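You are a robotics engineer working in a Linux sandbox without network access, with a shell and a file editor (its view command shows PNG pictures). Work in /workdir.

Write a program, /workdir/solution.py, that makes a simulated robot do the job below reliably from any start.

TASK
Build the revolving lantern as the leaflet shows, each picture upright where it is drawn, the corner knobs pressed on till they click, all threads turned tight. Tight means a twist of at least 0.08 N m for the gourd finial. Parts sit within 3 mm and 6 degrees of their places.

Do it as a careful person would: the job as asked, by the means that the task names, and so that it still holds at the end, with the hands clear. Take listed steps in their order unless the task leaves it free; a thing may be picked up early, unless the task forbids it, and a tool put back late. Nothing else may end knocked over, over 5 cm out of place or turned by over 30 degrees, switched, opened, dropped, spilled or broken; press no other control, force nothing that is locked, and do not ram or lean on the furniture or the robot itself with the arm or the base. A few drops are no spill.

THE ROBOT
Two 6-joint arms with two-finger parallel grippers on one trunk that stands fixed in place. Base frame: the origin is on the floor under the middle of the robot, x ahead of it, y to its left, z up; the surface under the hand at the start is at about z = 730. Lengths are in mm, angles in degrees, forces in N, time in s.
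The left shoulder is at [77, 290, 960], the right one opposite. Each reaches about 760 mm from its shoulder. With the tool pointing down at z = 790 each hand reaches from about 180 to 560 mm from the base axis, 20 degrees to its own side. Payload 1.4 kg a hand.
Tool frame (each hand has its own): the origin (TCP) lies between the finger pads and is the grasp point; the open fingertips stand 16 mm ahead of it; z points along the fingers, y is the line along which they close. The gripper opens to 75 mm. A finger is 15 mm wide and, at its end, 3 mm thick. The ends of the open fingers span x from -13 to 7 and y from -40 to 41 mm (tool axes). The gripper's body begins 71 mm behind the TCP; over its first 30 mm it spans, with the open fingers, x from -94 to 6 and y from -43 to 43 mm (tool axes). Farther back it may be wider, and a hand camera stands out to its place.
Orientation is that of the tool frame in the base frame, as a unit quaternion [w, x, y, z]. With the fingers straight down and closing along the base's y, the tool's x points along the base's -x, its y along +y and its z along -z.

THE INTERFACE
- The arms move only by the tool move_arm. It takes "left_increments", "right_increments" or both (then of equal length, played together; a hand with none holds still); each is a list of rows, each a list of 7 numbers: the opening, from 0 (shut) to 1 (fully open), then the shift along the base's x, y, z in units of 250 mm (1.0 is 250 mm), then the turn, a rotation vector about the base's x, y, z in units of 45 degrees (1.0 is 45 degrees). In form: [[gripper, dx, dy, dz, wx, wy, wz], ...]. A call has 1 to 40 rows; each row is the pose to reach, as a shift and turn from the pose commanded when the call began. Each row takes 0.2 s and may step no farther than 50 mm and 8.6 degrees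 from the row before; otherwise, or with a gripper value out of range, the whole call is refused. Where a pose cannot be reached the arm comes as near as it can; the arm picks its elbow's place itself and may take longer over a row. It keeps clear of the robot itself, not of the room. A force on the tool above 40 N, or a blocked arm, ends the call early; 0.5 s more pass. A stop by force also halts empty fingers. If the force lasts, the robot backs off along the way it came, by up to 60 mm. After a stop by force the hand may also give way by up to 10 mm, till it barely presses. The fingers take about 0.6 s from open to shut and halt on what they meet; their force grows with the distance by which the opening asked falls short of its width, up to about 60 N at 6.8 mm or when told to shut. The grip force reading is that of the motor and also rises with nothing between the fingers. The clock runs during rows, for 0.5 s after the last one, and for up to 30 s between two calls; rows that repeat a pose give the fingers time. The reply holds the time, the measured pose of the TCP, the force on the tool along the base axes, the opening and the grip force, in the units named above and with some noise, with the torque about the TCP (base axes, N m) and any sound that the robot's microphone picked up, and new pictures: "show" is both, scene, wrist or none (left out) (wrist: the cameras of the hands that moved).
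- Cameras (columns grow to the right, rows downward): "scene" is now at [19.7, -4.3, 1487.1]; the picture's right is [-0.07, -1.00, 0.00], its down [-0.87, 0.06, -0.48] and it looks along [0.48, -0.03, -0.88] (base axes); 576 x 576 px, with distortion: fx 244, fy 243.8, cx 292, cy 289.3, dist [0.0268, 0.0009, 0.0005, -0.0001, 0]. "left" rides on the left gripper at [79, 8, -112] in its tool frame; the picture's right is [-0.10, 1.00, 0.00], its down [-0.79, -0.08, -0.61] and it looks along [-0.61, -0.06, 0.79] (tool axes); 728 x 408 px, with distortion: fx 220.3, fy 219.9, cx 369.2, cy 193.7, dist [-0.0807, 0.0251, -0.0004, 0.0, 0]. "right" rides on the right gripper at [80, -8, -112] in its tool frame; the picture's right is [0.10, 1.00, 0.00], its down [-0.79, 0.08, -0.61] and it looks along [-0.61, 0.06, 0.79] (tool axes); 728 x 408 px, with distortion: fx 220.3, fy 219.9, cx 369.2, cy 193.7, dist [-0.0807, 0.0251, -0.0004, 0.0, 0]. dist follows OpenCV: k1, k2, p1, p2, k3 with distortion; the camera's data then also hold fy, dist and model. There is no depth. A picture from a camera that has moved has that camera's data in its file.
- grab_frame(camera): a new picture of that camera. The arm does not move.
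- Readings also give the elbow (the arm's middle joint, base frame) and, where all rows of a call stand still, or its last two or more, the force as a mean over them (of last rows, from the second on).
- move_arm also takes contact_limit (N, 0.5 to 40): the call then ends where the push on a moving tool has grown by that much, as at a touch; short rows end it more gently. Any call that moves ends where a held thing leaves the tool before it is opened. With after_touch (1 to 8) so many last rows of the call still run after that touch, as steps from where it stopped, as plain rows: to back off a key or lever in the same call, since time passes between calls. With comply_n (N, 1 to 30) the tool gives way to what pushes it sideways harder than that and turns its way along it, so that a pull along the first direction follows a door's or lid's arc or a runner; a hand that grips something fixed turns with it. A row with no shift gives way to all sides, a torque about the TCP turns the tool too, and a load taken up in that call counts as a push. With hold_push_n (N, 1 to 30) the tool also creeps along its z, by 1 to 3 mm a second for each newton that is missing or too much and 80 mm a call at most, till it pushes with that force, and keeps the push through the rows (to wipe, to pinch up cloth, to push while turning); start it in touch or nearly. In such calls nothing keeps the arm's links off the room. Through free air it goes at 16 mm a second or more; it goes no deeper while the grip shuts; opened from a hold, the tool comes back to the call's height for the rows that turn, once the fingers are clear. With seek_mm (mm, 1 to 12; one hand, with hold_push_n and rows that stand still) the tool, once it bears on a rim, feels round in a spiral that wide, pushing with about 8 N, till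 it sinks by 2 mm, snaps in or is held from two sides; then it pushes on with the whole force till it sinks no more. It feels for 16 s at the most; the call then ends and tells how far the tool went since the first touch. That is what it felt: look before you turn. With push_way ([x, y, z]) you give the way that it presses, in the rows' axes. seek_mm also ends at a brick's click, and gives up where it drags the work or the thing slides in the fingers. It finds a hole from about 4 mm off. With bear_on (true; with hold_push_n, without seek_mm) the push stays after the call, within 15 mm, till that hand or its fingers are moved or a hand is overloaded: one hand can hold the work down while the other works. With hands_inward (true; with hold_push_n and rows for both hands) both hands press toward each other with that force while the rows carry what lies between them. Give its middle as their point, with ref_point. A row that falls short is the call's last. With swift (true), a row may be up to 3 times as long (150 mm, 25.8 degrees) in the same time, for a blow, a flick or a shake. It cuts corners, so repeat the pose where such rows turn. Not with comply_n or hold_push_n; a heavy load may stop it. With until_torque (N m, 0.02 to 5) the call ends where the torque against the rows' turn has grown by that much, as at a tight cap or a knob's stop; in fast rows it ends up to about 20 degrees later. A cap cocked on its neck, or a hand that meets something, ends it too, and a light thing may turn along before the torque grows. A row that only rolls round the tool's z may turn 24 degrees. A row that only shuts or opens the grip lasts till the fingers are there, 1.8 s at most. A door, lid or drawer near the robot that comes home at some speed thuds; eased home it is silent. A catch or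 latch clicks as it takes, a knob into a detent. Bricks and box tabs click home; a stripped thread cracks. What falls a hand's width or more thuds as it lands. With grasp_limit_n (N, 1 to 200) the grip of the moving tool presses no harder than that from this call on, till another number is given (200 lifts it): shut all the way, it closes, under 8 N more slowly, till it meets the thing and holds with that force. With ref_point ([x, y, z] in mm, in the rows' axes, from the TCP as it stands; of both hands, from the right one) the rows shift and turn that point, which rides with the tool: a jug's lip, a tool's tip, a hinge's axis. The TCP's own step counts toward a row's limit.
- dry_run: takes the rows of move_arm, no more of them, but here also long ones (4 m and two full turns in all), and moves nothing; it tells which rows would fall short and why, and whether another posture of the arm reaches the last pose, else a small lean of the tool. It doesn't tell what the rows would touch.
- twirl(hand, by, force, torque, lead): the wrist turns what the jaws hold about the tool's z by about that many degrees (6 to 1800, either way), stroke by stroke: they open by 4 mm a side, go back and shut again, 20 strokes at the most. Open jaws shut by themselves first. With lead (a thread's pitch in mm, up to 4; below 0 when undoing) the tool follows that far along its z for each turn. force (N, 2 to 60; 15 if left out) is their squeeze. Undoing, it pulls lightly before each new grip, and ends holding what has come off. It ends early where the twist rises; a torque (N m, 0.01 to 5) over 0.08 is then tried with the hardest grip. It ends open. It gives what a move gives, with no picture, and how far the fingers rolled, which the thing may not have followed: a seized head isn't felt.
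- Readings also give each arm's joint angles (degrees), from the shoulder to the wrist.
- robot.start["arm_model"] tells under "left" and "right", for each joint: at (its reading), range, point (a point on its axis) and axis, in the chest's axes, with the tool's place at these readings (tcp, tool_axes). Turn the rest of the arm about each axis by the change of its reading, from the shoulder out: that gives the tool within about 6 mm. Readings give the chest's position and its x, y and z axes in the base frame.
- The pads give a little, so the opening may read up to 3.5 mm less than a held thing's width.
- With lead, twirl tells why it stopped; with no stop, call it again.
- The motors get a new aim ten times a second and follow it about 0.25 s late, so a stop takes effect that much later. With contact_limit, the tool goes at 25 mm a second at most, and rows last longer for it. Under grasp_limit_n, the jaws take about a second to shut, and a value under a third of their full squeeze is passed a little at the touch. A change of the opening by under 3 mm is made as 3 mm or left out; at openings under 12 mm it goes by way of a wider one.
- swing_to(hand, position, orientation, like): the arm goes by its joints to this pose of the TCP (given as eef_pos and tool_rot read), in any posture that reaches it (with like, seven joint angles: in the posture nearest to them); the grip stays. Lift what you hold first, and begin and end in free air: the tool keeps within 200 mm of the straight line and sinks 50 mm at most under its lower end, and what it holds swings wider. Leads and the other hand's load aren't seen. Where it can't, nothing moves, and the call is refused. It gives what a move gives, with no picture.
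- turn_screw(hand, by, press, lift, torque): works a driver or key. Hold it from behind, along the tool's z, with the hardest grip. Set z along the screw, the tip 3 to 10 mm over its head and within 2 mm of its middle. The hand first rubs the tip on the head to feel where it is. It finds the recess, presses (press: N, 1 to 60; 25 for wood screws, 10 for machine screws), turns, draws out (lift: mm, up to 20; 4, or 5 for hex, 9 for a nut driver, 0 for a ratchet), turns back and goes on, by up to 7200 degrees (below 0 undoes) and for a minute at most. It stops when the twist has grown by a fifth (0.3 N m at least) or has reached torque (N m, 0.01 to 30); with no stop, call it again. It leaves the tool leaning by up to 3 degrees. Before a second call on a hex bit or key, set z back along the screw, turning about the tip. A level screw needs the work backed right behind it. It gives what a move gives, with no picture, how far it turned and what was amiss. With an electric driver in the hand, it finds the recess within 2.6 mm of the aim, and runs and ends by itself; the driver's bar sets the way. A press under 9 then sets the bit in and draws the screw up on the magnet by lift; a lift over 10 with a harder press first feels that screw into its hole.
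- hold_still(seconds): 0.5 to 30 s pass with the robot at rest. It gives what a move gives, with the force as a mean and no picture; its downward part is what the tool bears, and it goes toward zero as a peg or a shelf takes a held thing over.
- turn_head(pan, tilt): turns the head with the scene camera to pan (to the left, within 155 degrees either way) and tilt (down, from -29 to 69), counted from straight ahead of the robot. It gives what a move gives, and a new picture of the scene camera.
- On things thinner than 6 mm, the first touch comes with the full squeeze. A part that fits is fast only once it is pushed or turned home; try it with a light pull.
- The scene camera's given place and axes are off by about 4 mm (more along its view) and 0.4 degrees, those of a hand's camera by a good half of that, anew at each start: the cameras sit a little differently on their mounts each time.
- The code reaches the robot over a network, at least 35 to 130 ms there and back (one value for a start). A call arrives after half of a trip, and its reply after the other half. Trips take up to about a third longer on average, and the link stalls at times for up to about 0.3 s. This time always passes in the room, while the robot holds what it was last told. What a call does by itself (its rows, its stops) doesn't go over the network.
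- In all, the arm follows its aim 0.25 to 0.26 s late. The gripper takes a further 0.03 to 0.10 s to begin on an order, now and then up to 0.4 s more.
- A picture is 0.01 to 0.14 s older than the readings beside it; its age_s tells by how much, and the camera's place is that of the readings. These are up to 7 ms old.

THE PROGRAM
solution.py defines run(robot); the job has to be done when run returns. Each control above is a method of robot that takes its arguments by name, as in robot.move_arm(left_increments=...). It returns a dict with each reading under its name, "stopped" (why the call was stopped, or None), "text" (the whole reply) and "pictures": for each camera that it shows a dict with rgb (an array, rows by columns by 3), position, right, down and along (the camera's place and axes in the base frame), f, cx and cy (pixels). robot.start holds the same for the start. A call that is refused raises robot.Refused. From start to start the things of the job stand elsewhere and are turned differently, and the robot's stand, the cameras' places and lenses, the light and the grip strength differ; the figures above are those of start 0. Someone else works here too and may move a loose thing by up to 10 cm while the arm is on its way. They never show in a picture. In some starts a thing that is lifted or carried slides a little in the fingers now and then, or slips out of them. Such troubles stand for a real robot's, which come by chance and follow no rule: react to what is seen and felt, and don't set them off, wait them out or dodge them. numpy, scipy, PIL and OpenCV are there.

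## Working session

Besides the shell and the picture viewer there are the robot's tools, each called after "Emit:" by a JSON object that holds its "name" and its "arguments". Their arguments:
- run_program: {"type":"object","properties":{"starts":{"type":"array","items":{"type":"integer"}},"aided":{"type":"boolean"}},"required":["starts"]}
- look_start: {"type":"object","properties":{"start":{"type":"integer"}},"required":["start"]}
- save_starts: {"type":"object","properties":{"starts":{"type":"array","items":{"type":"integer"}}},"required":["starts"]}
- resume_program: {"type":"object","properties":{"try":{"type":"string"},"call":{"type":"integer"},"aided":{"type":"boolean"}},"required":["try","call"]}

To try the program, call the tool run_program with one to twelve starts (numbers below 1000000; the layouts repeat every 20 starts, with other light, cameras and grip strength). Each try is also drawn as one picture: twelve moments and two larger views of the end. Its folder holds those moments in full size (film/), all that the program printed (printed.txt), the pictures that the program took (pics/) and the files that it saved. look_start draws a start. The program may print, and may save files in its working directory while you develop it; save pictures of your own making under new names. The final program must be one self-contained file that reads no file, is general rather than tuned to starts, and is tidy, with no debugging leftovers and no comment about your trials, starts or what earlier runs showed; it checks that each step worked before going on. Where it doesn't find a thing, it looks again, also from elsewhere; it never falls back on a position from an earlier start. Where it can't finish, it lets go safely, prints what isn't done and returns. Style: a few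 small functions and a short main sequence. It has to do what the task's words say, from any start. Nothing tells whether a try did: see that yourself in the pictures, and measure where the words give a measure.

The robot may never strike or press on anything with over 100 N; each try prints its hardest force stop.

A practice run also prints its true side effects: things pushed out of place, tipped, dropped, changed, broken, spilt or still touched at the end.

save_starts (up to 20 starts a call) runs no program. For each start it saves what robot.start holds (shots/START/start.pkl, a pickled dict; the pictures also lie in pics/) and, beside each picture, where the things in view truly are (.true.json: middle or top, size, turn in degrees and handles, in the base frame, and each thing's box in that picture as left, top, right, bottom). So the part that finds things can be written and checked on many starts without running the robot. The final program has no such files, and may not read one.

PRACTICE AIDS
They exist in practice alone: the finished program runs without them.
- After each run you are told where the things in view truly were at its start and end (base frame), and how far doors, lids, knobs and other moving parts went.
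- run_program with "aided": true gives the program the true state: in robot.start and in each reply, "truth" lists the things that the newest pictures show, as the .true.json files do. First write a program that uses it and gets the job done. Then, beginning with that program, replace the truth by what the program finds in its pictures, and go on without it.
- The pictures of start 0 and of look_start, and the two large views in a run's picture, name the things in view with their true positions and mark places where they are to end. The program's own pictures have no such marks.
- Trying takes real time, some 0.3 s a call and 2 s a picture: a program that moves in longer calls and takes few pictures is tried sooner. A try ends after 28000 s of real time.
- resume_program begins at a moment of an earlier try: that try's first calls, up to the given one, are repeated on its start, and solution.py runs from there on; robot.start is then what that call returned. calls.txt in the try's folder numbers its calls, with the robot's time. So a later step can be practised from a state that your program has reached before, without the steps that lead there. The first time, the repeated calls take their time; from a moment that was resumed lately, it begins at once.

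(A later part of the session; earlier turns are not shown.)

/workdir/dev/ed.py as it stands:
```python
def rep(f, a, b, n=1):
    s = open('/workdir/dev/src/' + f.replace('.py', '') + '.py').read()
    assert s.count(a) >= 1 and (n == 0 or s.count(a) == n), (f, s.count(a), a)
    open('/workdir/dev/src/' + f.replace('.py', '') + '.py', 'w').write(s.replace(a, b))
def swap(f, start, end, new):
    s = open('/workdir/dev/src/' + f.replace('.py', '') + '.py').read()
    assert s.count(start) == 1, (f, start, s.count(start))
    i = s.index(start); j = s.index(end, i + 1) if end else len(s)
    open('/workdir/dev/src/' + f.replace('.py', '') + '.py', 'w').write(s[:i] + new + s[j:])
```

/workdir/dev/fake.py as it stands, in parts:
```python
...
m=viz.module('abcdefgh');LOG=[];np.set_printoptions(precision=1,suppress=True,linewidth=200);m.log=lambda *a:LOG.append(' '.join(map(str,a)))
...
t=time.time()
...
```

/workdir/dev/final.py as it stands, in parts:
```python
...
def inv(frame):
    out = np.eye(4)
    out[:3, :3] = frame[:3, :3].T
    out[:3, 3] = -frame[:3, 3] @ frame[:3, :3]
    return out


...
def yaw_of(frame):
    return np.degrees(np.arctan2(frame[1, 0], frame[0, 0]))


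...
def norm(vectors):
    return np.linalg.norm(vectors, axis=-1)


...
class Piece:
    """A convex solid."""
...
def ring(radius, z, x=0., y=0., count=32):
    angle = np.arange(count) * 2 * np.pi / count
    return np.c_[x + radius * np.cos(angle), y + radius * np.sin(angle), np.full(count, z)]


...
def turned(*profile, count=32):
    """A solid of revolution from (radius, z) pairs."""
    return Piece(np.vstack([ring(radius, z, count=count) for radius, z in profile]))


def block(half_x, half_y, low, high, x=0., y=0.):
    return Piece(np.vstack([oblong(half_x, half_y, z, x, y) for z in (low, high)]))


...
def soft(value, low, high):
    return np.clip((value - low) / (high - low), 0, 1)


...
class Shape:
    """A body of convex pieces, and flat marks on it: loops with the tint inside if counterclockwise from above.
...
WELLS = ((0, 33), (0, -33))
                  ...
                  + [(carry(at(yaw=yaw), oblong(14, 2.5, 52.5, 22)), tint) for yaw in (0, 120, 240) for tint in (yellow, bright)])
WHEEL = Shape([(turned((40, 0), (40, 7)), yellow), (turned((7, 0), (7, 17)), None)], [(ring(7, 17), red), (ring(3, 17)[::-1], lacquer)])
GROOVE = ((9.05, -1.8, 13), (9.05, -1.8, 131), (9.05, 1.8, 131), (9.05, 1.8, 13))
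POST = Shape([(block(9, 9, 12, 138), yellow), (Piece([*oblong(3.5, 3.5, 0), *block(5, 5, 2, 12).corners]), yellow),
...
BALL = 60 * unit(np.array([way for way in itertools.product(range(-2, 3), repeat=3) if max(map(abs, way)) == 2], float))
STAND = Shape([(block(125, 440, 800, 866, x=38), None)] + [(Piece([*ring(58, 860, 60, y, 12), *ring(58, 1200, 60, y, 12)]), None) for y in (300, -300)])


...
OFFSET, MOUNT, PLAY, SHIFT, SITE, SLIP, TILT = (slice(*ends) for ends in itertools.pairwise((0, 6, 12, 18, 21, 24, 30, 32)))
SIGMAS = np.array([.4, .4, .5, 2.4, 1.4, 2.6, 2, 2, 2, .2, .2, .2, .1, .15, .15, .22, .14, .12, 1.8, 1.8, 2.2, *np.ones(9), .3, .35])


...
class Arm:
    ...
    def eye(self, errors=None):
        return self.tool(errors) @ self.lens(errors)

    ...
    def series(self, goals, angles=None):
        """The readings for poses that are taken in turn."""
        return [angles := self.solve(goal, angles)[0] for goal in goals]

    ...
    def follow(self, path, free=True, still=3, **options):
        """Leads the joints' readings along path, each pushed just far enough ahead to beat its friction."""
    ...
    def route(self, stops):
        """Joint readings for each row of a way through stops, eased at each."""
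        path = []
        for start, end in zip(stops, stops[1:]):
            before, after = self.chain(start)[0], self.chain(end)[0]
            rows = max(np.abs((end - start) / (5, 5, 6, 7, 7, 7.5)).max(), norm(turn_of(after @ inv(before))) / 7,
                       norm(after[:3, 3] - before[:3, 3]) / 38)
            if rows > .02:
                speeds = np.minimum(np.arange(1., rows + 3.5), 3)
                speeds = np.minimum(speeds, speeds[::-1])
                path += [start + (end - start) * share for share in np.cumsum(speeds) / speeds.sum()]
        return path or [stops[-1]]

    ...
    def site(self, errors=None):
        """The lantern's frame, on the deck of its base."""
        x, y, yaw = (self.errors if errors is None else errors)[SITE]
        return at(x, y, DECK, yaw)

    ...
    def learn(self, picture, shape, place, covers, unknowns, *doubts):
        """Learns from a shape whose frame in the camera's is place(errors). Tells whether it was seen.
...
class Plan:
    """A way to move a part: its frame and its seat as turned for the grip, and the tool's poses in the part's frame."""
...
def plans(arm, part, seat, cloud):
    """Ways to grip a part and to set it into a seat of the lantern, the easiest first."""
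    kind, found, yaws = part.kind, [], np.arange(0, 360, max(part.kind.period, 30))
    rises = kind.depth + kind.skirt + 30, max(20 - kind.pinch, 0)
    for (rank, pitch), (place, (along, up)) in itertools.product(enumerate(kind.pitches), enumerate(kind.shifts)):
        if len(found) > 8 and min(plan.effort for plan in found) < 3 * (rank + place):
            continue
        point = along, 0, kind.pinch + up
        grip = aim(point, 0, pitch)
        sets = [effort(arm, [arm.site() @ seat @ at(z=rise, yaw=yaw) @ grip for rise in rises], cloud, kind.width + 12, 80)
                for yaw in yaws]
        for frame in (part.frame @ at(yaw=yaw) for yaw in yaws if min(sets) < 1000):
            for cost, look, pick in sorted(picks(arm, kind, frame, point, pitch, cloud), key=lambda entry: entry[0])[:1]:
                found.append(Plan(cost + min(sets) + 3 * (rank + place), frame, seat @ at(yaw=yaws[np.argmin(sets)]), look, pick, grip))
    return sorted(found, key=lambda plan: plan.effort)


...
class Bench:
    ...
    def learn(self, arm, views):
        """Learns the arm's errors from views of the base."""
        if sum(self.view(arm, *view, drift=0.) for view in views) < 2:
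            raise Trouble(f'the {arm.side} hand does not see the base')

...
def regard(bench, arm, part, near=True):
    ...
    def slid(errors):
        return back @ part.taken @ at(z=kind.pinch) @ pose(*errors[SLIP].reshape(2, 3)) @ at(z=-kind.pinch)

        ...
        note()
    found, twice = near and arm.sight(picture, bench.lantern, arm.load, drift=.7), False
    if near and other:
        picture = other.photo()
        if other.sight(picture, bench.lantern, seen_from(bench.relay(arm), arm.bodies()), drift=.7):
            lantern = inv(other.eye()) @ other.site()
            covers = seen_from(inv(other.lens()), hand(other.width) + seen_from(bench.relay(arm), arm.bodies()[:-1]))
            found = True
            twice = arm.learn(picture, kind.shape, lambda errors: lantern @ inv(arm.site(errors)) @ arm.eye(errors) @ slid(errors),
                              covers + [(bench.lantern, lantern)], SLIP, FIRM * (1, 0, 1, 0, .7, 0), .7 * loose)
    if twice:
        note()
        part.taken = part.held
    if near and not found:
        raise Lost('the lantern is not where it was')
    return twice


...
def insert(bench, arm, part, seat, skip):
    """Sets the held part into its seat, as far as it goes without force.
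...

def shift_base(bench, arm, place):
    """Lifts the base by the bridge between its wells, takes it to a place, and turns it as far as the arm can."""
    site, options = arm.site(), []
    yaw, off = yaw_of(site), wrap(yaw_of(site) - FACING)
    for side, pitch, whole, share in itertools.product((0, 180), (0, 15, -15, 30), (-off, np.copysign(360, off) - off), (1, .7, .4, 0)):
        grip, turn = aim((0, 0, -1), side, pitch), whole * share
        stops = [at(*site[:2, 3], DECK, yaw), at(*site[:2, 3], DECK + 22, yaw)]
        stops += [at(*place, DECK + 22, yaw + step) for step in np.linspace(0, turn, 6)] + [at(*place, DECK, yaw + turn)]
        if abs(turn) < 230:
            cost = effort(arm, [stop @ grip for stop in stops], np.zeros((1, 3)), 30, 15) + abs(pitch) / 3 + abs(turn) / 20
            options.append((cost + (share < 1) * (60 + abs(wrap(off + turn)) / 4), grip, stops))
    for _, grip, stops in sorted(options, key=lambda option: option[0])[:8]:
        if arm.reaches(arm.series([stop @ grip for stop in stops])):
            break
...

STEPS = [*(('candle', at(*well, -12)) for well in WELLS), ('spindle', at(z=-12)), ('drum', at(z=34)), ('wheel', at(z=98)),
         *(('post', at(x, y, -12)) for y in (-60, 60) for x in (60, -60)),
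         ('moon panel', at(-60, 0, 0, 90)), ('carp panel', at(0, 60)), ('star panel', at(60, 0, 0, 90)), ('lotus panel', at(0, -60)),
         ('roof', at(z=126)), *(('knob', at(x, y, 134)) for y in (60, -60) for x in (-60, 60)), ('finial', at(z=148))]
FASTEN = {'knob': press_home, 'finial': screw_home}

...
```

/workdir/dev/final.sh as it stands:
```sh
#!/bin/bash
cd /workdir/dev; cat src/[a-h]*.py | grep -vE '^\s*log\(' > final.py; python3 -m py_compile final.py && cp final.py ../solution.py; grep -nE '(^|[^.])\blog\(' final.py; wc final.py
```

```bash
cd /workdir/dev; python3 - <<'E'
from ed import rep
rep('c_parts',"WHEEL = Shape([(turned((40, 0), (40, 7)), yellow), (turned((7, 0), (7, 17)), None)], [(ring(7, 17), red), (ring(3, 17)[::-1], lacquer)])",
 "WHEEL = Shape([(turned((40, 0), (40, 7)), yellow), (turned((7, 0), (7, 17)), None)],\n              [(ring(7, 17), red), (ring(3, 17)[::-1], lacquer)])")
rep('c_parts',"STAND = Shape([(block(125, 440, 800, 866, x=38), None)] + [(Piece(","STAND = Shape([(block(125, 440, 800, 866, x=38), None)]\n              + [(Piece(")
rep('d_arm',"SIGMAS = np.array([.4, .4, .5, 2.4, 1.4, 2.6, 2, 2, 2, .2, .2, .2, .1, .15, .15, .22, .14, .12, 1.8, 1.8, 2.2, *np.ones(9), .3, .35])",
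 "SIGMAS = np.array([.4, .4, .5, 2.4, 1.4, 2.6, 2, 2, 2, .2, .2, .2, .1, .15, .15, .22, .14, .12,\n                   1.8, 1.8, 2.2, *np.ones(9), .3, .35])")
rep('e_hand',"                found.append(Plan(cost + min(sets) + 3 * (rank + place), frame, seat @ at(yaw=yaws[np.argmin(sets)]), look, pick, grip))",
 "                cost += min(sets) + 3 * (rank + place)\n                found.append(Plan(cost, frame, seat @ at(yaw=yaws[np.argmin(sets)]), look, pick, grip))")
rep('g_steps',"""            twice = arm.learn(picture, kind.shape, lambda errors: lantern @ inv(arm.site(errors)) @ arm.eye(errors) @ slid(errors),
""","""            twice = arm.learn(picture, kind.shape,
                              lambda errors: lantern @ inv(arm.site(errors)) @ arm.eye(errors) @ slid(errors),
""")
rep('h_main',"""    for side, pitch, whole, share in itertools.product((0, 180), (0, 15, -15, 30), (-off, np.copysign(360, off) - off), (1, .7, .4, 0)):
""","""    turns = -off, np.copysign(360, off) - off
    for side, pitch, whole, share in itertools.product((0, 180), (0, 15, -15, 30), turns, (1, .7, .4, 0)):
""")
rep('h_main',"""        path = []
        for before, after in zip(stops, stops[1:]):
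            count = int(max(norm((after - before)[:3, 3]) / (4 if after[2, 3] != before[2, 3] else 15), abs(yaw_of(inv(before) @ after)) / 6)) + 1
            for share in np.arange(1, count + 1) / count:
                path.append(at(*(before + (after - before) * share)[:3, 3], yaw_of(before) + yaw_of(inv(before) @ after) * share) @ grip)
        arm.follow(arm.series(path, arm.read), free=False)
""","""        arm.follow(arm.series([frame @ grip for frame in waypoints(stops)], arm.read), free=False)
""")
rep('h_main',"""def shift_base(bench, arm, place):
""","""def waypoints(stops):
    \"\"\"Upright frames in short steps through the stops, the shortest where they go up or down.\"\"\"
    for before, after in itertools.pairwise(stops):
        shift, turn = (after - before)[:3, 3], yaw_of(inv(before) @ after)
        count = int(max(norm(shift) / (4 if shift[2] else 15), abs(turn) / 6)) + 1
        for share in np.arange(1, count + 1) / count:
            yield at(*before[:3, 3] + shift * share, yaw_of(before) + turn * share)


def shift_base(bench, arm, place):
""")
rep('h_main',"""STEPS = [*(('candle', at(*well, -12)) for well in WELLS), ('spindle', at(z=-12)), ('drum', at(z=34)), ('wheel', at(z=98)),
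         *(('post', at(x, y, -12)) for y in (-60, 60) for x in (60, -60)),
         ('moon panel', at(-60, 0, 0, 90)), ('carp panel', at(0, 60)), ('star panel', at(60, 0, 0, 90)), ('lotus panel', at(0, -60)),
""","""STEPS = [*(('candle', at(*well, -12)) for well in WELLS), ('spindle', at(z=-12)), ('drum', at(z=34)), ('wheel', at(z=98)),
         *(('post', at(x, y, -12)) for y in (-60, 60) for x in (60, -60)),
         ('moon panel', at(-60, 0, 0, 90)), ('carp panel', at(0, 60)),
         ('star panel', at(60, 0, 0, 90)), ('lotus panel', at(0, -60)),
""")
E
./final.sh; awk 'length>130{print FILENAME": "FNR": "length}' final.py
python3 - <<'E'
import ast,sys,builtins
src=open('/workdir/dev/final.py').read(); t=ast.parse(src)
# unused locals
for f in ast.walk(t):
    if isinstance(f,(ast.FunctionDef,)):
        st={n.id for n in ast.walk(f) if isinstance(n,ast.Name) and isinstance(n.ctx,ast.Store)}|{a.arg for a in f.args.args}
        ld={n.id for n in ast.walk(f) if isinstance(n,ast.Name) and isinstance(n.ctx,ast.Load)}
        u=st-ld-{'_','self'}
        if u: print('unused in',f.name,u)
ld={n.id for n in ast.walk(t) if isinstance(n,ast.Name) and isinstance(n.ctx,ast.Load)}|{n.attr for n in ast.walk(t) if isinstance(n,ast.Attribute) and isinstance(n.ctx,ast.Load)}
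top=set()
for n in ast.walk(t):
    if isinstance(n,(ast.FunctionDef,ast.ClassDef)): top.add(n.name)
for n in t.body:
    if isinstance(n,ast.Assign): top|={m.id for m in ast.walk(n) if isinstance(m,ast.Name) and isinstance(m.ctx,ast.Store)}
print('unused top',top-ld)
at={n.attr for n in ast.walk(t) if isinstance(n,ast.Attribute) and isinstance(n.ctx,ast.Store)}
print('unused attrs',at-ld)
allst={n.id for n in ast.walk(t) if isinstance(n,ast.Name) and isinstance(n.ctx,ast.Store)}|top|{a.arg for n in ast.walk(t) if isinstance(n,ast.arguments) for a in n.args+[x for x in (n.vararg,n.kwarg) if x]}
print('undefined',{n.id for n in ast.walk(t) if isinstance(n,ast.Name) and isinstance(n.ctx,ast.Load)}-allst-set(dir(builtins)))
print('whiles',[n.lineno for n in ast.walk(t) if isinstance(n,ast.While)])
E
cat fake.py | head -60
```

```text
 1748 10813 86523 final.py
unused in blue {'g'}
unused in press_home {'seat', 'bench'}
unused top {'__init__', '__add__', '_', 'run'}
unused attrs set()
undefined {'np', 'block_diag', 'cv2', 'itertools', 'functools', 'dataclasses', 'trouble', 'Rotation', 'contextlib', 'ConvexHull'}
whiles [446, 661, 1742, 663]
"""kinematics-only run of the sources: fake.py start"""
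import sys,pickle,json,numpy as np,time,viz,glob
m=viz.module('abcdefgh');LOG=[];np.set_printoptions(precision=1,suppress=True,linewidth=200);m.log=lambda *a:LOG.append(' '.join(map(str,a)))
s0=int(sys.argv[1]);st=pickle.load(open(f'/workdir/shots/{s0}/start.pkl','rb'));ROWS=[0]
truth={}
for f in glob.glob(f'/workdir/shots/{s0}/pics/*.true.json'):
    d=json.load(open(f));d=d if isinstance(d,list) else d.get('things') or d.get('truth')
    for t in d: truth[t['name'],tuple(t['centre'])]=t
def local(name):
    f=sys._getframe(2)
    while f:
        if name in f.f_locals: return f.f_locals[name]
        f=f.f_back
def send(s,path,still=3,**k):
    s.read=s.sent=np.array(path[-1]);ROWS[0]+=len(path)+still+2.5;s.width=s.opening or (local('kind').width-.5 if local('kind') else 26.2)
    tw=list(local("part").twists) if local("part") else [];s.reply={s.side+'_ft_force':[0,0,0],s.side+'_gripper_force':0,s.side+'_ft_torque':[0,0,.07+.2*(isinstance(tw,list) and len(tw)>30)]}
    s.caught|=local("force") is not None and local("kind") is None
m.Arm.rebase=lambda s:None
m.FRICTION=m.FRICTION*0;m.BACKLASH=m.BACKLASH*0
m.Arm.send=send;m.Arm.reaches=lambda s,x:True
m.find=lambda pic,shape,place,spread,covers=(),**k:(place(np.zeros(len(spread))) is None or np.zeros(len(spread)),np.linalg.cholesky(spread) is None or spread,1.)
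N={'tin candle': 'candle', 'lantern spindle': 'spindle', 'paper shadow drum': 'drum', 'foil vane wheel': 'wheel', 'bamboo post': 'post','lantern roof': 'roof', 'red star panel': 'star panel', 'yellow carp panel': 'carp panel','blue moon panel': 'moon panel', 'green lotus panel': 'lotus panel'}
def identify(pictures,spots,names):
    P=[m.Part(m.KINDS[N[t['name']]],m.at(*t['centre'][:2],736,t['yaw'])) for t in truth.values() if t['name'] in N]
    return P+[m.Part(m.KINDS['knob'],m.at(0,-58)@p.frame) for p in P if p.kind.name=='post']+[m.Part(m.KINDS['finial'],m.at(0,-63)@p.frame) for p in P if p.kind.name=='spindle']
m.identify=identify
class R:
    start=st
    class Refused(Exception): pass
    def grab_frame(s,camera): return st
import copy
CASES=[];_post=m.Bench.post_lookout
def post(b,arm,tools,skip):
    if len(sys.argv)>3: yield_case(b,arm,tools)
    _post(b,arm,tools,skip)
def yield_case(b,arm,tools):
    other=arm.mate;side=np.sign(other.pivots[0,1]);cloud=np.vstack([b.things(other),*map(arm.cloud,arm.series(tools))]);row=[]
    for c in CAND:
        x,y,z,yaw,pitch=c;key=(c,other.side)
        if key not in IK: IK[key]=other.solve(m.aim(other.site()[:3,3]+(x,side*y,z),-side*yaw,pitch))
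        angles,miss=IK[key]
        row.append(b.doubt(arm,angles,tools[1:]) if miss<15 and angles[2]<140 and other.gap(angles,cloud,12)>42 else 9)
    CASES.append((local('name'),other.side,row));pickle.dump((CAND,CASES),open(f'/tmp/look{s0}.pkl','wb'))
import itertools;IK={}
CAND=[c for c in itertools.product((-110,-40,30,90,145),(100,145,190,240),(120,165,215,270),(5,45,80),(15,35)) if c[0]+120*np.cos(np.radians(c[3]))<180]
m.Bench.post_lookout=post
t=time.time()
try: m.run(R())
finally: print('\n'.join(l[:150] for l in LOG if l.startswith(tuple(sys.argv[2].split(','))if len(sys.argv)>2 else ('=====','plan','lookout','TROUBLE'))));print('cpu',time.time()-t,'sim',ROWS[0]*.2)
```

```bash
cd /workdir/dev; python3 - <<'E'
from ed import rep
rep('b_see',"""    r, g, b = np.moveaxis(rgb, -1, 0)
    return soft((b - r) / (b + r + 30), .05, .3)""","""    r, _, b = np.moveaxis(rgb, -1, 0)
    return soft((b - r) / (b + r + 30), .05, .3)""")
E
./final.sh; cp final.py final_v1.py; cmp final.py ../solution.py; python3 - <<'E'
import sys; sys.path.insert(0,'/workdir/dev')
import final as m, numpy as np
st=[m.at(400,-40,754,80),m.at(400,-40,776,80),m.at(350,-55,776,80),m.at(350,-55,776,60),m.at(350,-55,754,60)]
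for f in m.waypoints(st): print(f[:3,3].round(1),round(m.yaw_of(f),1))
E
```

```text
 1748 10813 86523 final.py
[400.  -40.  757.7] 80.0
[400.  -40.  761.3] 80.0
[400. -40. 765.] 80.0
[400.  -40.  768.7] 80.0
[400.  -40.  772.3] 80.0
[400. -40. 776.] 80.0
[387.5 -43.8 776. ] 80.0
[375.  -47.5 776. ] 80.0
[362.5 -51.2 776. ] 80.0
[350. -55. 776.] 80.0
[350. -55. 776.] 75.0
[350. -55. 776.] 70.0
[350. -55. 776.] 65.0
[350. -55. 776.] 60.0
[350.  -55.  772.3] 60.0
[350.  -55.  768.7] 60.0
[350. -55. 765.] 60.0
[350.  -55.  761.3] 60.0
[350.  -55.  757.7] 60.0
[350. -55. 754.] 60.0
```

Emit:
{"name": "run_program", "arguments": {"starts": [100,101,102,103,104,105,106,107,108,109,110,111]}}

```text
start 100: the program ran to its end; ended at 1960 s after 897 calls; force stops 0; side effects: none; picture: runs/044_start100/film.png
truly, at the start (base frame, mm): lantern base middle [406.0, -85.0, 742.0], turned 6.0 degrees; bamboo post middle [246.0, 216.0, 816.0], turned -91.0 degrees; bamboo post middle [316.0, 215.0, 816.0], turned -91.0 degrees; bamboo post middle [386.0, 214.0, 816.0], turned -91.0 degrees; bamboo post middle [456.0, 213.0, 816.0], turned -91.0 degrees; red star panel middle [321.0, 325.0, 798.0], turned -91.0 degrees; yellow carp panel middle [460.0, 323.0, 798.0], turned -91.0 degrees; blue moon panel middle [251.0, 326.0, 798.0], turned -91.0 degrees; green lotus panel middle [390.0, 324.0, 798.0], turned -91.0 degrees; tin candle middle [260.0, -290.0, 749.0], turned -90.0 degrees; tin candle middle [260.0, -365.0, 749.0], turned -90.0 degrees; lantern spindle middle [260.0, -430.0, 797.0], turned -90.0 degrees; paper shadow drum middle [470.0, -300.0, 768.0], turned -90.0 degrees; foil vane wheel middle [357.0, -300.0, 744.0], turned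 -90.0 degrees; lantern roof middle [433.0, -445.0, 751.0], turned -90.0 degrees; corner knob middle [245.0, 158.0, 747.0], turned -91.0 degrees
truly, at the end (base frame, mm): lantern base middle [355.0, -57.0, 742.0], turned 83.0 degrees; bamboo post middle [407.0, -124.0, 822.0], turned -7.0 degrees; bamboo post middle [288.0, -109.0, 822.0], turned 173.0 degrees; bamboo post middle [422.0, -5.0, 822.0], turned -97.0 degrees; bamboo post middle [303.0, 10.0, 822.0], turned -97.0 degrees; red star panel middle [415.0, -65.0, 816.0], turned 83.0 degrees; yellow carp panel middle [363.0, 2.0, 816.0], turned 173.0 degrees; blue moon panel middle [296.0, -49.0, 816.0], turned 82.0 degrees; green lotus panel middle [347.0, -117.0, 816.0], turned 173.0 degrees; paper shadow drum middle [355.0, -58.0, 820.0], turned -68.0 degrees; foil vane wheel middle [356.0, -57.0, 860.0], turned 21.0 degrees; lantern roof middle [355.0, -57.0, 895.0], turned -98.0 degrees; corner knob middle [303.0, 10.0, 900.0], turned 32.0 degrees; corner knob middle [422.0, -5.0, 900.0], turned -57.0 degrees; corner knob middle [288.0, -109.0, 900.0], turned -73.0 degrees; corner knob middle [407.0, -124.0, 900.0], turned -84.0 degrees

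start 101: the program ran to its end; ended at 1942 s after 893 calls; force stops 0; side effects: none; picture: runs/044_start101/film.png
truly, at the start (base frame, mm): lantern base middle [352.0, -119.0, 742.0], turned -6.0 degrees; bamboo post middle [249.0, 195.0, 816.0], turned -92.0 degrees; bamboo post middle [319.0, 193.0, 816.0], turned -92.0 degrees; bamboo post middle [389.0, 191.0, 816.0], turned -92.0 degrees; bamboo post middle [459.0, 189.0, 816.0], turned -92.0 degrees; red star panel middle [321.0, 303.0, 798.0], turned -92.0 degrees; yellow carp panel middle [461.0, 299.0, 798.0], turned -92.0 degrees; blue moon panel middle [255.0, 305.0, 798.0], turned -92.0 degrees; green lotus panel middle [391.0, 301.0, 798.0], turned -92.0 degrees; tin candle middle [260.0, -290.0, 749.0], turned -90.0 degrees; tin candle middle [260.0, -365.0, 749.0], turned -90.0 degrees; lantern spindle middle [260.0, -430.0, 797.0], turned -90.0 degrees; paper shadow drum middle [470.0, -300.0, 768.0], turned -90.0 degrees; foil vane wheel middle [357.0, -300.0, 744.0], turned -90.0 degrees; lantern roof middle [433.0, -445.0, 751.0], turned -90.0 degrees; corner knob middle [248.0, 137.0, 747.0], turned -92.0 degrees
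truly, at the end (base frame, mm): lantern base middle [351.0, -62.0, 742.0], turned 83.0 degrees; bamboo post middle [402.0, -129.0, 822.0], turned -97.0 degrees; bamboo post middle [283.0, -114.0, 822.0], turned 172.0 degrees; bamboo post middle [418.0, -10.0, 822.0], turned -97.0 degrees; bamboo post middle [299.0, 6.0, 822.0], turned 173.0 degrees; red star panel middle [410.0, -70.0, 816.0], turned 82.0 degrees; yellow carp panel middle [358.0, -2.0, 816.0], turned 172.0 degrees; blue moon panel middle [291.0, -54.0, 816.0], turned -98.0 degrees; green lotus panel middle [343.0, -121.0, 816.0], turned 172.0 degrees; paper shadow drum middle [350.0, -61.0, 820.0], turned -68.0 degrees; foil vane wheel middle [350.0, -61.0, 860.0], turned -89.0 degrees; lantern roof middle [351.0, -62.0, 895.0], turned -98.0 degrees; corner knob middle [299.0, 6.0, 900.0], turned -92.0 degrees; corner knob middle [418.0, -10.0, 900.0], turned -97.0 degrees; corner knob middle [283.0, -114.0, 900.0], turned -62.0 degrees; corner knob middle [402.0, -129.0, 900.0], turned -168.0 degrees

start 102: the program ran to its end; ended at 1887 s after 846 calls; force stops 0; side effects: none; picture: runs/044_start102/film.png
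truly, at the start (base frame, mm): lantern base middle [377.0, -134.0, 742.0], turned -99.0 degrees; bamboo post middle [295.0, 158.0, 816.0], turned -89.0 degrees; bamboo post middle [365.0, 159.0, 816.0], turned -89.0 degrees; bamboo post middle [435.0, 160.0, 816.0], turned -89.0 degrees; bamboo post middle [505.0, 161.0, 816.0], turned -89.0 degrees; red star panel middle [362.0, 269.0, 798.0], turned -89.0 degrees; yellow carp panel middle [502.0, 271.0, 798.0], turned -89.0 degrees; blue moon panel middle [292.0, 268.0, 798.0], turned -89.0 degrees; green lotus panel middle [432.0, 270.0, 798.0], turned -89.0 degrees; tin candle middle [310.0, -340.0, 749.0], turned -90.0 degrees; tin candle middle [310.0, -415.0, 749.0], turned -90.0 degrees; lantern spindle middle [310.0, -480.0, 797.0], turned -90.0 degrees; paper shadow drum middle [520.0, -350.0, 768.0], turned -90.0 degrees; foil vane wheel middle [407.0, -350.0, 744.0], turned -90.0 degrees; lantern roof middle [483.0, -495.0, 751.0], turned -90.0 degrees; corner knob middle [296.0, 100.0, 747.0], turned -89.0 degrees
truly, at the end (base frame, mm): lantern base middle [349.0, -61.0, 742.0], turned 83.0 degrees; bamboo post middle [401.0, -129.0, 822.0], turned -7.0 degrees; bamboo post middle [282.0, -113.0, 822.0], turned 173.0 degrees; bamboo post middle [417.0, -10.0, 822.0], turned -97.0 degrees; bamboo post middle [298.0, 6.0, 822.0], turned -97.0 degrees; red star panel middle [409.0, -70.0, 816.0], turned -98.0 degrees; yellow carp panel middle [358.0, -2.0, 816.0], turned -8.0 degrees; blue moon panel middle [290.0, -53.0, 816.0], turned -98.0 degrees; green lotus panel middle [341.0, -121.0, 816.0], turned -8.0 degrees; paper shadow drum middle [349.0, -60.0, 820.0], turned -67.0 degrees; foil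 vane wheel middle [349.0, -61.0, 860.0], turned 31.0 degrees; lantern roof middle [349.0, -61.0, 895.0], turned -8.0 degrees; corner knob middle [298.0, 6.0, 900.0], turned -49.0 degrees; corner knob middle [417.0, -10.0, 900.0], turned -100.0 degrees; corner knob middle [282.0, -113.0, 900.0], turned -67.0 degrees; corner knob middle [401.0, -129.0, 900.0], turned -71.0 degrees

start 103: the program ran to its end; ended at 1952 s after 1005 calls; force stops 0; side effects: none; picture: runs/044_start103/film.png
truly, at the start (base frame, mm): lantern base middle [521.0, -14.0, 742.0], turned 98.0 degrees; bamboo post middle [357.0, 218.0, 816.0], turned -91.0 degrees; bamboo post middle [427.0, 216.0, 816.0], turned -91.0 degrees; bamboo post middle [497.0, 214.0, 816.0], turned -91.0 degrees; bamboo post middle [567.0, 213.0, 816.0], turned -91.0 degrees; red star panel middle [427.0, 326.0, 798.0], turned -91.0 degrees; yellow carp panel middle [567.0, 323.0, 798.0], turned -91.0 degrees; blue moon panel middle [357.0, 328.0, 798.0], turned -91.0 degrees; green lotus panel middle [497.0, 324.0, 798.0], turned -91.0 degrees; tin candle middle [360.0, -290.0, 749.0], turned -90.0 degrees; tin candle middle [360.0, -365.0, 749.0], turned -90.0 degrees; lantern spindle middle [360.0, -430.0, 797.0], turned -90.0 degrees; paper shadow drum middle [570.0, -300.0, 768.0], turned -90.0 degrees; foil vane wheel middle [457.0, -300.0, 744.0], turned -90.0 degrees; lantern roof middle [533.0, -445.0, 751.0], turned -90.0 degrees; corner knob middle [355.0, 160.0, 747.0], turned -91.0 degrees
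truly, at the end (base frame, mm): lantern base middle [345.0, -63.0, 742.0], turned 82.0 degrees; bamboo post middle [397.0, -132.0, 822.0], turned -8.0 degrees; bamboo post middle [278.0, -115.0, 822.0], turned 172.0 degrees; bamboo post middle [413.0, -13.0, 822.0], turned -98.0 degrees; bamboo post middle [294.0, 5.0, 822.0], turned -98.0 degrees; red star panel middle [405.0, -72.0, 816.0], turned 82.0 degrees; yellow carp panel middle [354.0, -4.0, 816.0], turned 172.0 degrees; blue moon panel middle [286.0, -56.0, 816.0], turned 82.0 degrees; green lotus panel middle [337.0, -123.0, 816.0], turned 172.0 degrees; paper shadow drum middle [346.0, -63.0, 820.0], turned -68.0 degrees; foil vane wheel middle [345.0, -63.0, 860.0], turned 24.0 degrees; lantern roof middle [346.0, -63.0, 895.0], turned -8.0 degrees; corner knob middle [294.0, 5.0, 900.0], turned -101.0 degrees; corner knob middle [413.0, -13.0, 900.0], turned -162.0 degrees; corner knob middle [278.0, -115.0, 900.0], turned -77.0 degrees; corner knob middle [589.0, 154.0, 745.0], turned -50.0 degrees
Stopped: the knob cannot be fitted (the knob does not go into its seat). Not fitted: knob, finial.

start 104: the program ran to its end; ended at 1751 s after 833 calls; force stops 0; side effects: none; picture: runs/044_start104/film.png
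truly, at the start (base frame, mm): lantern base middle [370.0, -149.0, 742.0], turned 179.0 degrees; bamboo post middle [308.0, 108.0, 816.0], turned -88.0 degrees; bamboo post middle [378.0, 111.0, 816.0], turned -88.0 degrees; bamboo post middle [448.0, 113.0, 816.0], turned -88.0 degrees; bamboo post middle [518.0, 115.0, 816.0], turned -88.0 degrees; red star panel middle [372.0, 221.0, 798.0], turned -88.0 degrees; yellow carp panel middle [512.0, 225.0, 798.0], turned -88.0 degrees; blue moon panel middle [302.0, 218.0, 798.0], turned -88.0 degrees; green lotus panel middle [442.0, 223.0, 798.0], turned -88.0 degrees; tin candle middle [310.0, -390.0, 749.0], turned -90.0 degrees; tin candle middle [310.0, -465.0, 749.0], turned -90.0 degrees; lantern spindle middle [310.0, -530.0, 797.0], turned -90.0 degrees; paper shadow drum middle [520.0, -400.0, 768.0], turned -90.0 degrees; foil vane wheel middle [407.0, -400.0, 744.0], turned -90.0 degrees; lantern roof middle [483.0, -545.0, 751.0], turned -90.0 degrees; corner knob middle [310.0, 50.0, 747.0], turned -88.0 degrees
truly, at the end (base frame, mm): lantern base middle [348.0, -98.0, 742.0], turned 84.0 degrees; bamboo post middle [400.0, -165.0, 822.0], turned -96.0 degrees; bamboo post middle [281.0, -152.0, 822.0], turned 173.0 degrees; bamboo post middle [414.0, -46.0, 822.0], turned -96.0 degrees; bamboo post middle [295.0, -32.0, 822.0], turned 173.0 degrees; red star panel middle [407.0, -105.0, 816.0], turned -97.0 degrees; yellow carp panel middle [355.0, -39.0, 816.0], turned -7.0 degrees; blue moon panel middle [288.0, -92.0, 816.0], turned -97.0 degrees; green lotus panel middle [340.0, -158.0, 816.0], turned -7.0 degrees; paper shadow drum middle [347.0, -98.0, 820.0], turned -162.0 degrees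; foil vane wheel middle [348.0, -98.0, 860.0], turned -39.0 degrees; lantern roof middle [347.0, -99.0, 895.0], turned -97.0 degrees; corner knob middle [295.0, -32.0, 900.0], turned -68.0 degrees; corner knob middle [414.0, -46.0, 900.0], turned -118.0 degrees; corner knob middle [281.0, -152.0, 900.0], turned -162.0 degrees; corner knob middle [400.0, -165.0, 900.0], turned -128.0 degrees

start 105: the program ran to its end; ended at 1945 s after 891 calls; force stops 0; side effects: none; picture: runs/044_start105/film.png
truly, at the start (base frame, mm): lantern base middle [566.0, -80.0, 742.0], turned 65.0 degrees; bamboo post middle [397.0, 213.0, 816.0], turned -91.0 degrees; bamboo post middle [467.0, 212.0, 816.0], turned -91.0 degrees; bamboo post middle [537.0, 212.0, 816.0], turned -91.0 degrees; bamboo post middle [607.0, 211.0, 816.0], turned -91.0 degrees; red star panel middle [466.0, 323.0, 798.0], turned -91.0 degrees; yellow carp panel middle [606.0, 321.0, 798.0], turned -91.0 degrees; blue moon panel middle [396.0, 323.0, 798.0], turned -91.0 degrees; green lotus panel middle [536.0, 322.0, 798.0], turned -91.0 degrees; tin candle middle [410.0, -311.0, 749.0], turned -90.0 degrees; tin candle middle [410.0, -386.0, 749.0], turned -90.0 degrees; lantern spindle middle [410.0, -451.0, 797.0], turned -90.0 degrees; paper shadow drum middle [620.0, -321.0, 768.0], turned -90.0 degrees; foil vane wheel middle [507.0, -321.0, 744.0], turned -90.0 degrees; lantern roof middle [583.0, -466.0, 751.0], turned -90.0 degrees; corner knob middle [396.0, 155.0, 747.0], turned -91.0 degrees
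truly, at the end (base frame, mm): lantern base middle [365.0, -76.0, 742.0], turned 83.0 degrees; bamboo post middle [417.0, -143.0, 822.0], turned -97.0 degrees; bamboo post middle [298.0, -128.0, 822.0], turned 173.0 degrees; bamboo post middle [432.0, -24.0, 822.0], turned -97.0 degrees; bamboo post middle [313.0, -9.0, 822.0], turned -97.0 degrees; red star panel middle [424.0, -84.0, 816.0], turned 82.0 degrees; yellow carp panel middle [373.0, -17.0, 816.0], turned 172.0 degrees; blue moon panel middle [305.0, -68.0, 816.0], turned 82.0 degrees; green lotus panel middle [357.0, -136.0, 816.0], turned 172.0 degrees; paper shadow drum middle [365.0, -77.0, 820.0], turned -96.0 degrees; foil vane wheel middle [364.0, -77.0, 860.0], turned -60.0 degrees; lantern roof middle [365.0, -76.0, 895.0], turned -98.0 degrees; corner knob middle [313.0, -9.0, 900.0], turned -98.0 degrees; corner knob middle [432.0, -24.0, 900.0], turned -91.0 degrees; corner knob middle [298.0, -128.0, 900.0], turned 176.0 degrees; corner knob middle [417.0, -143.0, 900.0], turned -125.0 degrees

start 106: the program ran to its end; ended at 1920 s after 868 calls; force stops 0; side effects: none; picture: runs/044_start106/film.png
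truly, at the start (base frame, mm): lantern base middle [259.0, -152.0, 742.0], turned -154.0 degrees; bamboo post middle [206.0, 156.0, 816.0], turned -88.0 degrees; bamboo post middle [276.0, 158.0, 816.0], turned -88.0 degrees; bamboo post middle [346.0, 161.0, 816.0], turned -88.0 degrees; bamboo post middle [416.0, 163.0, 816.0], turned -88.0 degrees; red star panel middle [270.0, 268.0, 798.0], turned -88.0 degrees; yellow carp panel middle [410.0, 273.0, 798.0], turned -88.0 degrees; blue moon panel middle [200.0, 266.0, 798.0], turned -88.0 degrees; green lotus panel middle [340.0, 270.0, 798.0], turned -88.0 degrees; tin candle middle [210.0, -340.0, 749.0], turned -90.0 degrees; tin candle middle [210.0, -415.0, 749.0], turned -90.0 degrees; paper shadow drum middle [420.0, -350.0, 768.0], turned -90.0 degrees; foil vane wheel middle [307.0, -350.0, 744.0], turned -90.0 degrees; lantern roof middle [383.0, -495.0, 751.0], turned -90.0 degrees; corner knob middle [208.0, 98.0, 747.0], turned -88.0 degrees; corner knob middle [278.0, 100.0, 747.0], turned -88.0 degrees
truly, at the end (base frame, mm): lantern base middle [342.0, -62.0, 742.0], turned 83.0 degrees; bamboo post middle [394.0, -129.0, 822.0], turned -98.0 degrees; bamboo post middle [275.0, -115.0, 822.0], turned 173.0 degrees; bamboo post middle [409.0, -10.0, 822.0], turned -97.0 degrees; bamboo post middle [290.0, 4.0, 822.0], turned -97.0 degrees; red star panel middle [402.0, -70.0, 816.0], turned -97.0 degrees; yellow carp panel middle [350.0, -3.0, 816.0], turned -7.0 degrees; blue moon panel middle [283.0, -55.0, 816.0], turned -97.0 degrees; green lotus panel middle [335.0, -122.0, 816.0], turned -7.0 degrees; paper shadow drum middle [343.0, -62.0, 820.0], turned -67.0 degrees; foil vane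 wheel middle [343.0, -62.0, 860.0], turned -73.0 degrees; lantern roof middle [342.0, -62.0, 895.0], turned -98.0 degrees; corner knob middle [290.0, 4.0, 900.0], turned -61.0 degrees; corner knob middle [409.0, -10.0, 900.0], turned -91.0 degrees; corner knob middle [275.0, -115.0, 900.0], turned -74.0 degrees; corner knob middle [394.0, -129.0, 900.0], turned -129.0 degrees

start 107: the program ran to its end; ended at 1794 s after 830 calls; force stops 0; side effects: none; picture: runs/044_start107/film.png
truly, at the start (base frame, mm): lantern base middle [505.0, -174.0, 742.0], turned -167.0 degrees; bamboo post middle [342.0, 111.0, 816.0], turned -89.0 degrees; bamboo post middle [412.0, 113.0, 816.0], turned -89.0 degrees; bamboo post middle [482.0, 114.0, 816.0], turned -89.0 degrees; bamboo post middle [552.0, 116.0, 816.0], turned -89.0 degrees; red star panel middle [408.0, 223.0, 798.0], turned -89.0 degrees; yellow carp panel middle [548.0, 226.0, 798.0], turned -89.0 degrees; blue moon panel middle [338.0, 221.0, 798.0], turned -89.0 degrees; green lotus panel middle [478.0, 224.0, 798.0], turned -89.0 degrees; tin candle middle [354.0, -387.0, 749.0], turned -89.0 degrees; tin candle middle [356.0, -462.0, 749.0], turned -89.0 degrees; lantern spindle middle [357.0, -527.0, 797.0], turned -89.0 degrees; paper shadow drum middle [565.0, -393.0, 768.0], turned -89.0 degrees; foil vane wheel middle [452.0, -395.0, 744.0], turned -89.0 degrees; lantern roof middle [530.0, -539.0, 751.0], turned -89.0 degrees; corner knob middle [343.0, 53.0, 747.0], turned -89.0 degrees
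truly, at the end (base frame, mm): lantern base middle [346.0, -91.0, 742.0], turned 83.0 degrees; bamboo post middle [398.0, -158.0, 822.0], turned -97.0 degrees; bamboo post middle [279.0, -143.0, 822.0], turned 172.0 degrees; bamboo post middle [413.0, -39.0, 822.0], turned -97.0 degrees; bamboo post middle [294.0, -24.0, 822.0], turned 173.0 degrees; red star panel middle [406.0, -98.0, 816.0], turned -97.0 degrees; yellow carp panel middle [353.0, -31.0, 816.0], turned -7.0 degrees; blue moon panel middle [286.0, -83.0, 816.0], turned -97.0 degrees; green lotus panel middle [338.0, -150.0, 816.0], turned -7.0 degrees; paper shadow drum middle [346.0, -90.0, 820.0], turned -96.0 degrees; foil vane wheel middle [346.0, -91.0, 860.0], turned -44.0 degrees; lantern roof middle [346.0, -91.0, 895.0], turned -98.0 degrees; corner knob middle [294.0, -24.0, 900.0], turned -99.0 degrees; corner knob middle [413.0, -39.0, 900.0], turned -92.0 degrees; corner knob middle [279.0, -143.0, 900.0], turned -132.0 degrees; corner knob middle [398.0, -158.0, 900.0], turned -134.0 degrees

start 108: the program ran to its end; ended at 2052 s after 904 calls; force stops 0; side effects: none; picture: runs/044_start108/film.png
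truly, at the start (base frame, mm): lantern base middle [340.0, -148.0, 742.0], turned 18.0 degrees; bamboo post middle [197.0, 145.0, 816.0], turned -90.0 degrees; bamboo post middle [267.0, 145.0, 816.0], turned -90.0 degrees; bamboo post middle [337.0, 145.0, 816.0], turned -90.0 degrees; bamboo post middle [407.0, 145.0, 816.0], turned -90.0 degrees; red star panel middle [265.0, 255.0, 798.0], turned -90.0 degrees; yellow carp panel middle [405.0, 255.0, 798.0], turned -90.0 degrees; blue moon panel middle [195.0, 255.0, 798.0], turned -90.0 degrees; green lotus panel middle [335.0, 255.0, 798.0], turned -90.0 degrees; tin candle middle [207.0, -347.0, 749.0], turned -90.0 degrees; tin candle middle [207.0, -422.0, 749.0], turned -90.0 degrees; lantern spindle middle [207.0, -487.0, 797.0], turned -90.0 degrees; paper shadow drum middle [417.0, -356.0, 768.0], turned -90.0 degrees; foil vane wheel middle [304.0, -356.0, 744.0], turned -90.0 degrees; lantern roof middle [380.0, -501.0, 751.0], turned -90.0 degrees; corner knob middle [197.0, 87.0, 747.0], turned -90.0 degrees
truly, at the end (base frame, mm): lantern base middle [349.0, -58.0, 742.0], turned 82.0 degrees; bamboo post middle [400.0, -126.0, 822.0], turned -97.0 degrees; bamboo post middle [281.0, -109.0, 822.0], turned -97.0 degrees; bamboo post middle [416.0, -7.0, 822.0], turned -98.0 degrees; bamboo post middle [298.0, 9.0, 822.0], turned -98.0 degrees; red star panel middle [408.0, -67.0, 816.0], turned -98.0 degrees; yellow carp panel middle [357.0, 1.0, 816.0], turned -8.0 degrees; blue moon panel middle [289.0, -50.0, 816.0], turned 82.0 degrees; green lotus panel middle [340.0, -118.0, 816.0], turned -8.0 degrees; paper shadow drum middle [349.0, -58.0, 820.0], turned -68.0 degrees; foil vane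 wheel middle [349.0, -58.0, 860.0], turned 17.0 degrees; lantern roof middle [349.0, -58.0, 895.0], turned -8.0 degrees; corner knob middle [298.0, 9.0, 900.0], turned -95.0 degrees; corner knob middle [416.0, -7.0, 900.0], turned 77.0 degrees; corner knob middle [281.0, -109.0, 900.0], turned -96.0 degrees; corner knob middle [400.0, -126.0, 900.0], turned -120.0 degrees

start 109: the program ran to its end; ended at 1833 s after 842 calls; force stops 0; side effects: none; picture: runs/044_start109/film.png
truly, at the start (base frame, mm): lantern base middle [508.0, -109.0, 742.0], turned -15.0 degrees; bamboo post middle [356.0, 141.0, 816.0], turned -88.0 degrees; bamboo post middle [426.0, 143.0, 816.0], turned -88.0 degrees; bamboo post middle [496.0, 146.0, 816.0], turned -88.0 degrees; bamboo post middle [566.0, 149.0, 816.0], turned -88.0 degrees; red star panel middle [420.0, 253.0, 798.0], turned -88.0 degrees; yellow carp panel middle [560.0, 258.0, 798.0], turned -88.0 degrees; blue moon panel middle [350.0, 250.0, 798.0], turned -88.0 degrees; green lotus panel middle [490.0, 256.0, 798.0], turned -88.0 degrees; tin candle middle [354.0, -335.0, 749.0], turned -88.0 degrees; tin candle middle [356.0, -410.0, 749.0], turned -88.0 degrees; lantern spindle middle [358.0, -475.0, 797.0], turned -88.0 degrees; paper shadow drum middle [564.0, -338.0, 768.0], turned -88.0 degrees; foil vane wheel middle [451.0, -342.0, 744.0], turned -88.0 degrees; lantern roof middle [532.0, -484.0, 751.0], turned -88.0 degrees; corner knob middle [358.0, 83.0, 747.0], turned -88.0 degrees
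truly, at the end (base frame, mm): lantern base middle [351.0, -59.0, 742.0], turned 83.0 degrees; bamboo post middle [404.0, -126.0, 822.0], turned -97.0 degrees; bamboo post middle [285.0, -112.0, 822.0], turned 172.0 degrees; bamboo post middle [418.0, -7.0, 822.0], turned -97.0 degrees; bamboo post middle [299.0, 7.0, 822.0], turned -97.0 degrees; red star panel middle [411.0, -67.0, 816.0], turned -97.0 degrees; yellow carp panel middle [358.0, 0.0, 816.0], turned -7.0 degrees; blue moon panel middle [292.0, -52.0, 816.0], turned -97.0 degrees; green lotus panel middle [344.0, -119.0, 816.0], turned -7.0 degrees; paper shadow drum middle [352.0, -59.0, 820.0], turned -96.0 degrees; foil vane wheel middle [352.0, -59.0, 860.0], turned -57.0 degrees; lantern roof middle [351.0, -59.0, 895.0], turned -97.0 degrees; corner knob middle [299.0, 7.0, 900.0], turned -153.0 degrees; corner knob middle [418.0, -7.0, 900.0], turned -156.0 degrees; corner knob middle [285.0, -112.0, 900.0], turned -57.0 degrees; corner knob middle [404.0, -126.0, 900.0], turned -60.0 degrees

start 110: the program ran to its end; ended at 1863 s after 826 calls; force stops 0; side effects: none; picture: runs/044_start110/film.png
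truly, at the start (base frame, mm): lantern base middle [418.0, 13.0, 742.0], turned -136.0 degrees; bamboo post middle [300.0, 268.0, 816.0], turned -87.0 degrees; bamboo post middle [370.0, 271.0, 816.0], turned -87.0 degrees; bamboo post middle [440.0, 275.0, 816.0], turned -87.0 degrees; bamboo post middle [509.0, 279.0, 816.0], turned -87.0 degrees; red star panel middle [362.0, 381.0, 798.0], turned -87.0 degrees; yellow carp panel middle [502.0, 389.0, 798.0], turned -87.0 degrees; blue moon panel middle [292.0, 377.0, 798.0], turned -87.0 degrees; green lotus panel middle [432.0, 385.0, 798.0], turned -87.0 degrees; tin candle middle [306.0, -242.0, 749.0], turned -88.0 degrees; tin candle middle [308.0, -317.0, 749.0], turned -88.0 degrees; lantern spindle middle [310.0, -382.0, 797.0], turned -88.0 degrees; paper shadow drum middle [516.0, -247.0, 768.0], turned -88.0 degrees; foil vane wheel middle [403.0, -250.0, 744.0], turned -88.0 degrees; lantern roof middle [483.0, -393.0, 751.0], turned -88.0 degrees; corner knob middle [303.0, 210.0, 747.0], turned -87.0 degrees
truly, at the end (base frame, mm): lantern base middle [349.0, -60.0, 742.0], turned 83.0 degrees; bamboo post middle [401.0, -127.0, 822.0], turned -7.0 degrees; bamboo post middle [282.0, -112.0, 822.0], turned 173.0 degrees; bamboo post middle [417.0, -8.0, 822.0], turned -97.0 degrees; bamboo post middle [298.0, 7.0, 822.0], turned -97.0 degrees; red star panel middle [409.0, -68.0, 816.0], turned 82.0 degrees; yellow carp panel middle [357.0, -1.0, 816.0], turned 172.0 degrees; blue moon panel middle [290.0, -52.0, 816.0], turned 82.0 degrees; green lotus panel middle [342.0, -120.0, 816.0], turned 172.0 degrees; paper shadow drum middle [349.0, -60.0, 820.0], turned -69.0 degrees; foil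 vane wheel middle [350.0, -60.0, 860.0], turned -120.0 degrees; lantern roof middle [349.0, -60.0, 895.0], turned -8.0 degrees; corner knob middle [298.0, 7.0, 900.0], turned -103.0 degrees; corner knob middle [417.0, -8.0, 900.0], turned 180.0 degrees; corner knob middle [282.0, -112.0, 900.0], turned -91.0 degrees; corner knob middle [401.0, -127.0, 900.0], turned -83.0 degrees

start 111: the program ran to its end; ended at 1792 s after 822 calls; force stops 0; side effects: none; picture: runs/044_start111/film.png
truly, at the start (base frame, mm): lantern base middle [468.0, -109.0, 742.0], turned 64.0 degrees; bamboo post middle [303.0, 134.0, 816.0], turned -87.0 degrees; bamboo post middle [373.0, 137.0, 816.0], turned -87.0 degrees; bamboo post middle [443.0, 140.0, 816.0], turned -87.0 degrees; bamboo post middle [513.0, 143.0, 816.0], turned -87.0 degrees; red star panel middle [366.0, 247.0, 798.0], turned -87.0 degrees; yellow carp panel middle [506.0, 253.0, 798.0], turned -87.0 degrees; blue moon panel middle [296.0, 244.0, 798.0], turned -87.0 degrees; green lotus panel middle [436.0, 250.0, 798.0], turned -87.0 degrees; tin candle middle [300.0, -329.0, 749.0], turned -87.0 degrees; tin candle middle [304.0, -404.0, 749.0], turned -87.0 degrees; lantern spindle middle [307.0, -469.0, 797.0], turned -87.0 degrees; paper shadow drum middle [510.0, -328.0, 768.0], turned -87.0 degrees; foil vane wheel middle [397.0, -334.0, 744.0], turned -87.0 degrees; lantern roof middle [481.0, -475.0, 751.0], turned -87.0 degrees; corner knob middle [306.0, 76.0, 747.0], turned -87.0 degrees
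truly, at the end (base frame, mm): lantern base middle [348.0, -75.0, 742.0], turned 82.0 degrees; bamboo post middle [398.0, -143.0, 822.0], turned -8.0 degrees; bamboo post middle [279.0, -125.0, 822.0], turned 172.0 degrees; bamboo post middle [416.0, -24.0, 822.0], turned -98.0 degrees; bamboo post middle [297.0, -7.0, 822.0], turned -98.0 degrees; red star panel middle [407.0, -84.0, 816.0], turned -99.0 degrees; yellow carp panel middle [357.0, -15.0, 816.0], turned -9.0 degrees; blue moon panel middle [288.0, -66.0, 816.0], turned -99.0 degrees; green lotus panel middle [338.0, -134.0, 816.0], turned -9.0 degrees; paper shadow drum middle [347.0, -74.0, 820.0], turned -63.0 degrees; foil vane wheel middle [348.0, -74.0, 860.0], turned -86.0 degrees; lantern roof middle [348.0, -75.0, 895.0], turned -99.0 degrees; corner knob middle [297.0, -7.0, 900.0], turned 112.0 degrees; corner knob middle [416.0, -24.0, 900.0], turned -100.0 degrees; corner knob middle [279.0, -125.0, 900.0], turned -120.0 degrees; corner knob middle [398.0, -143.0, 900.0], turned -94.0 degrees
```

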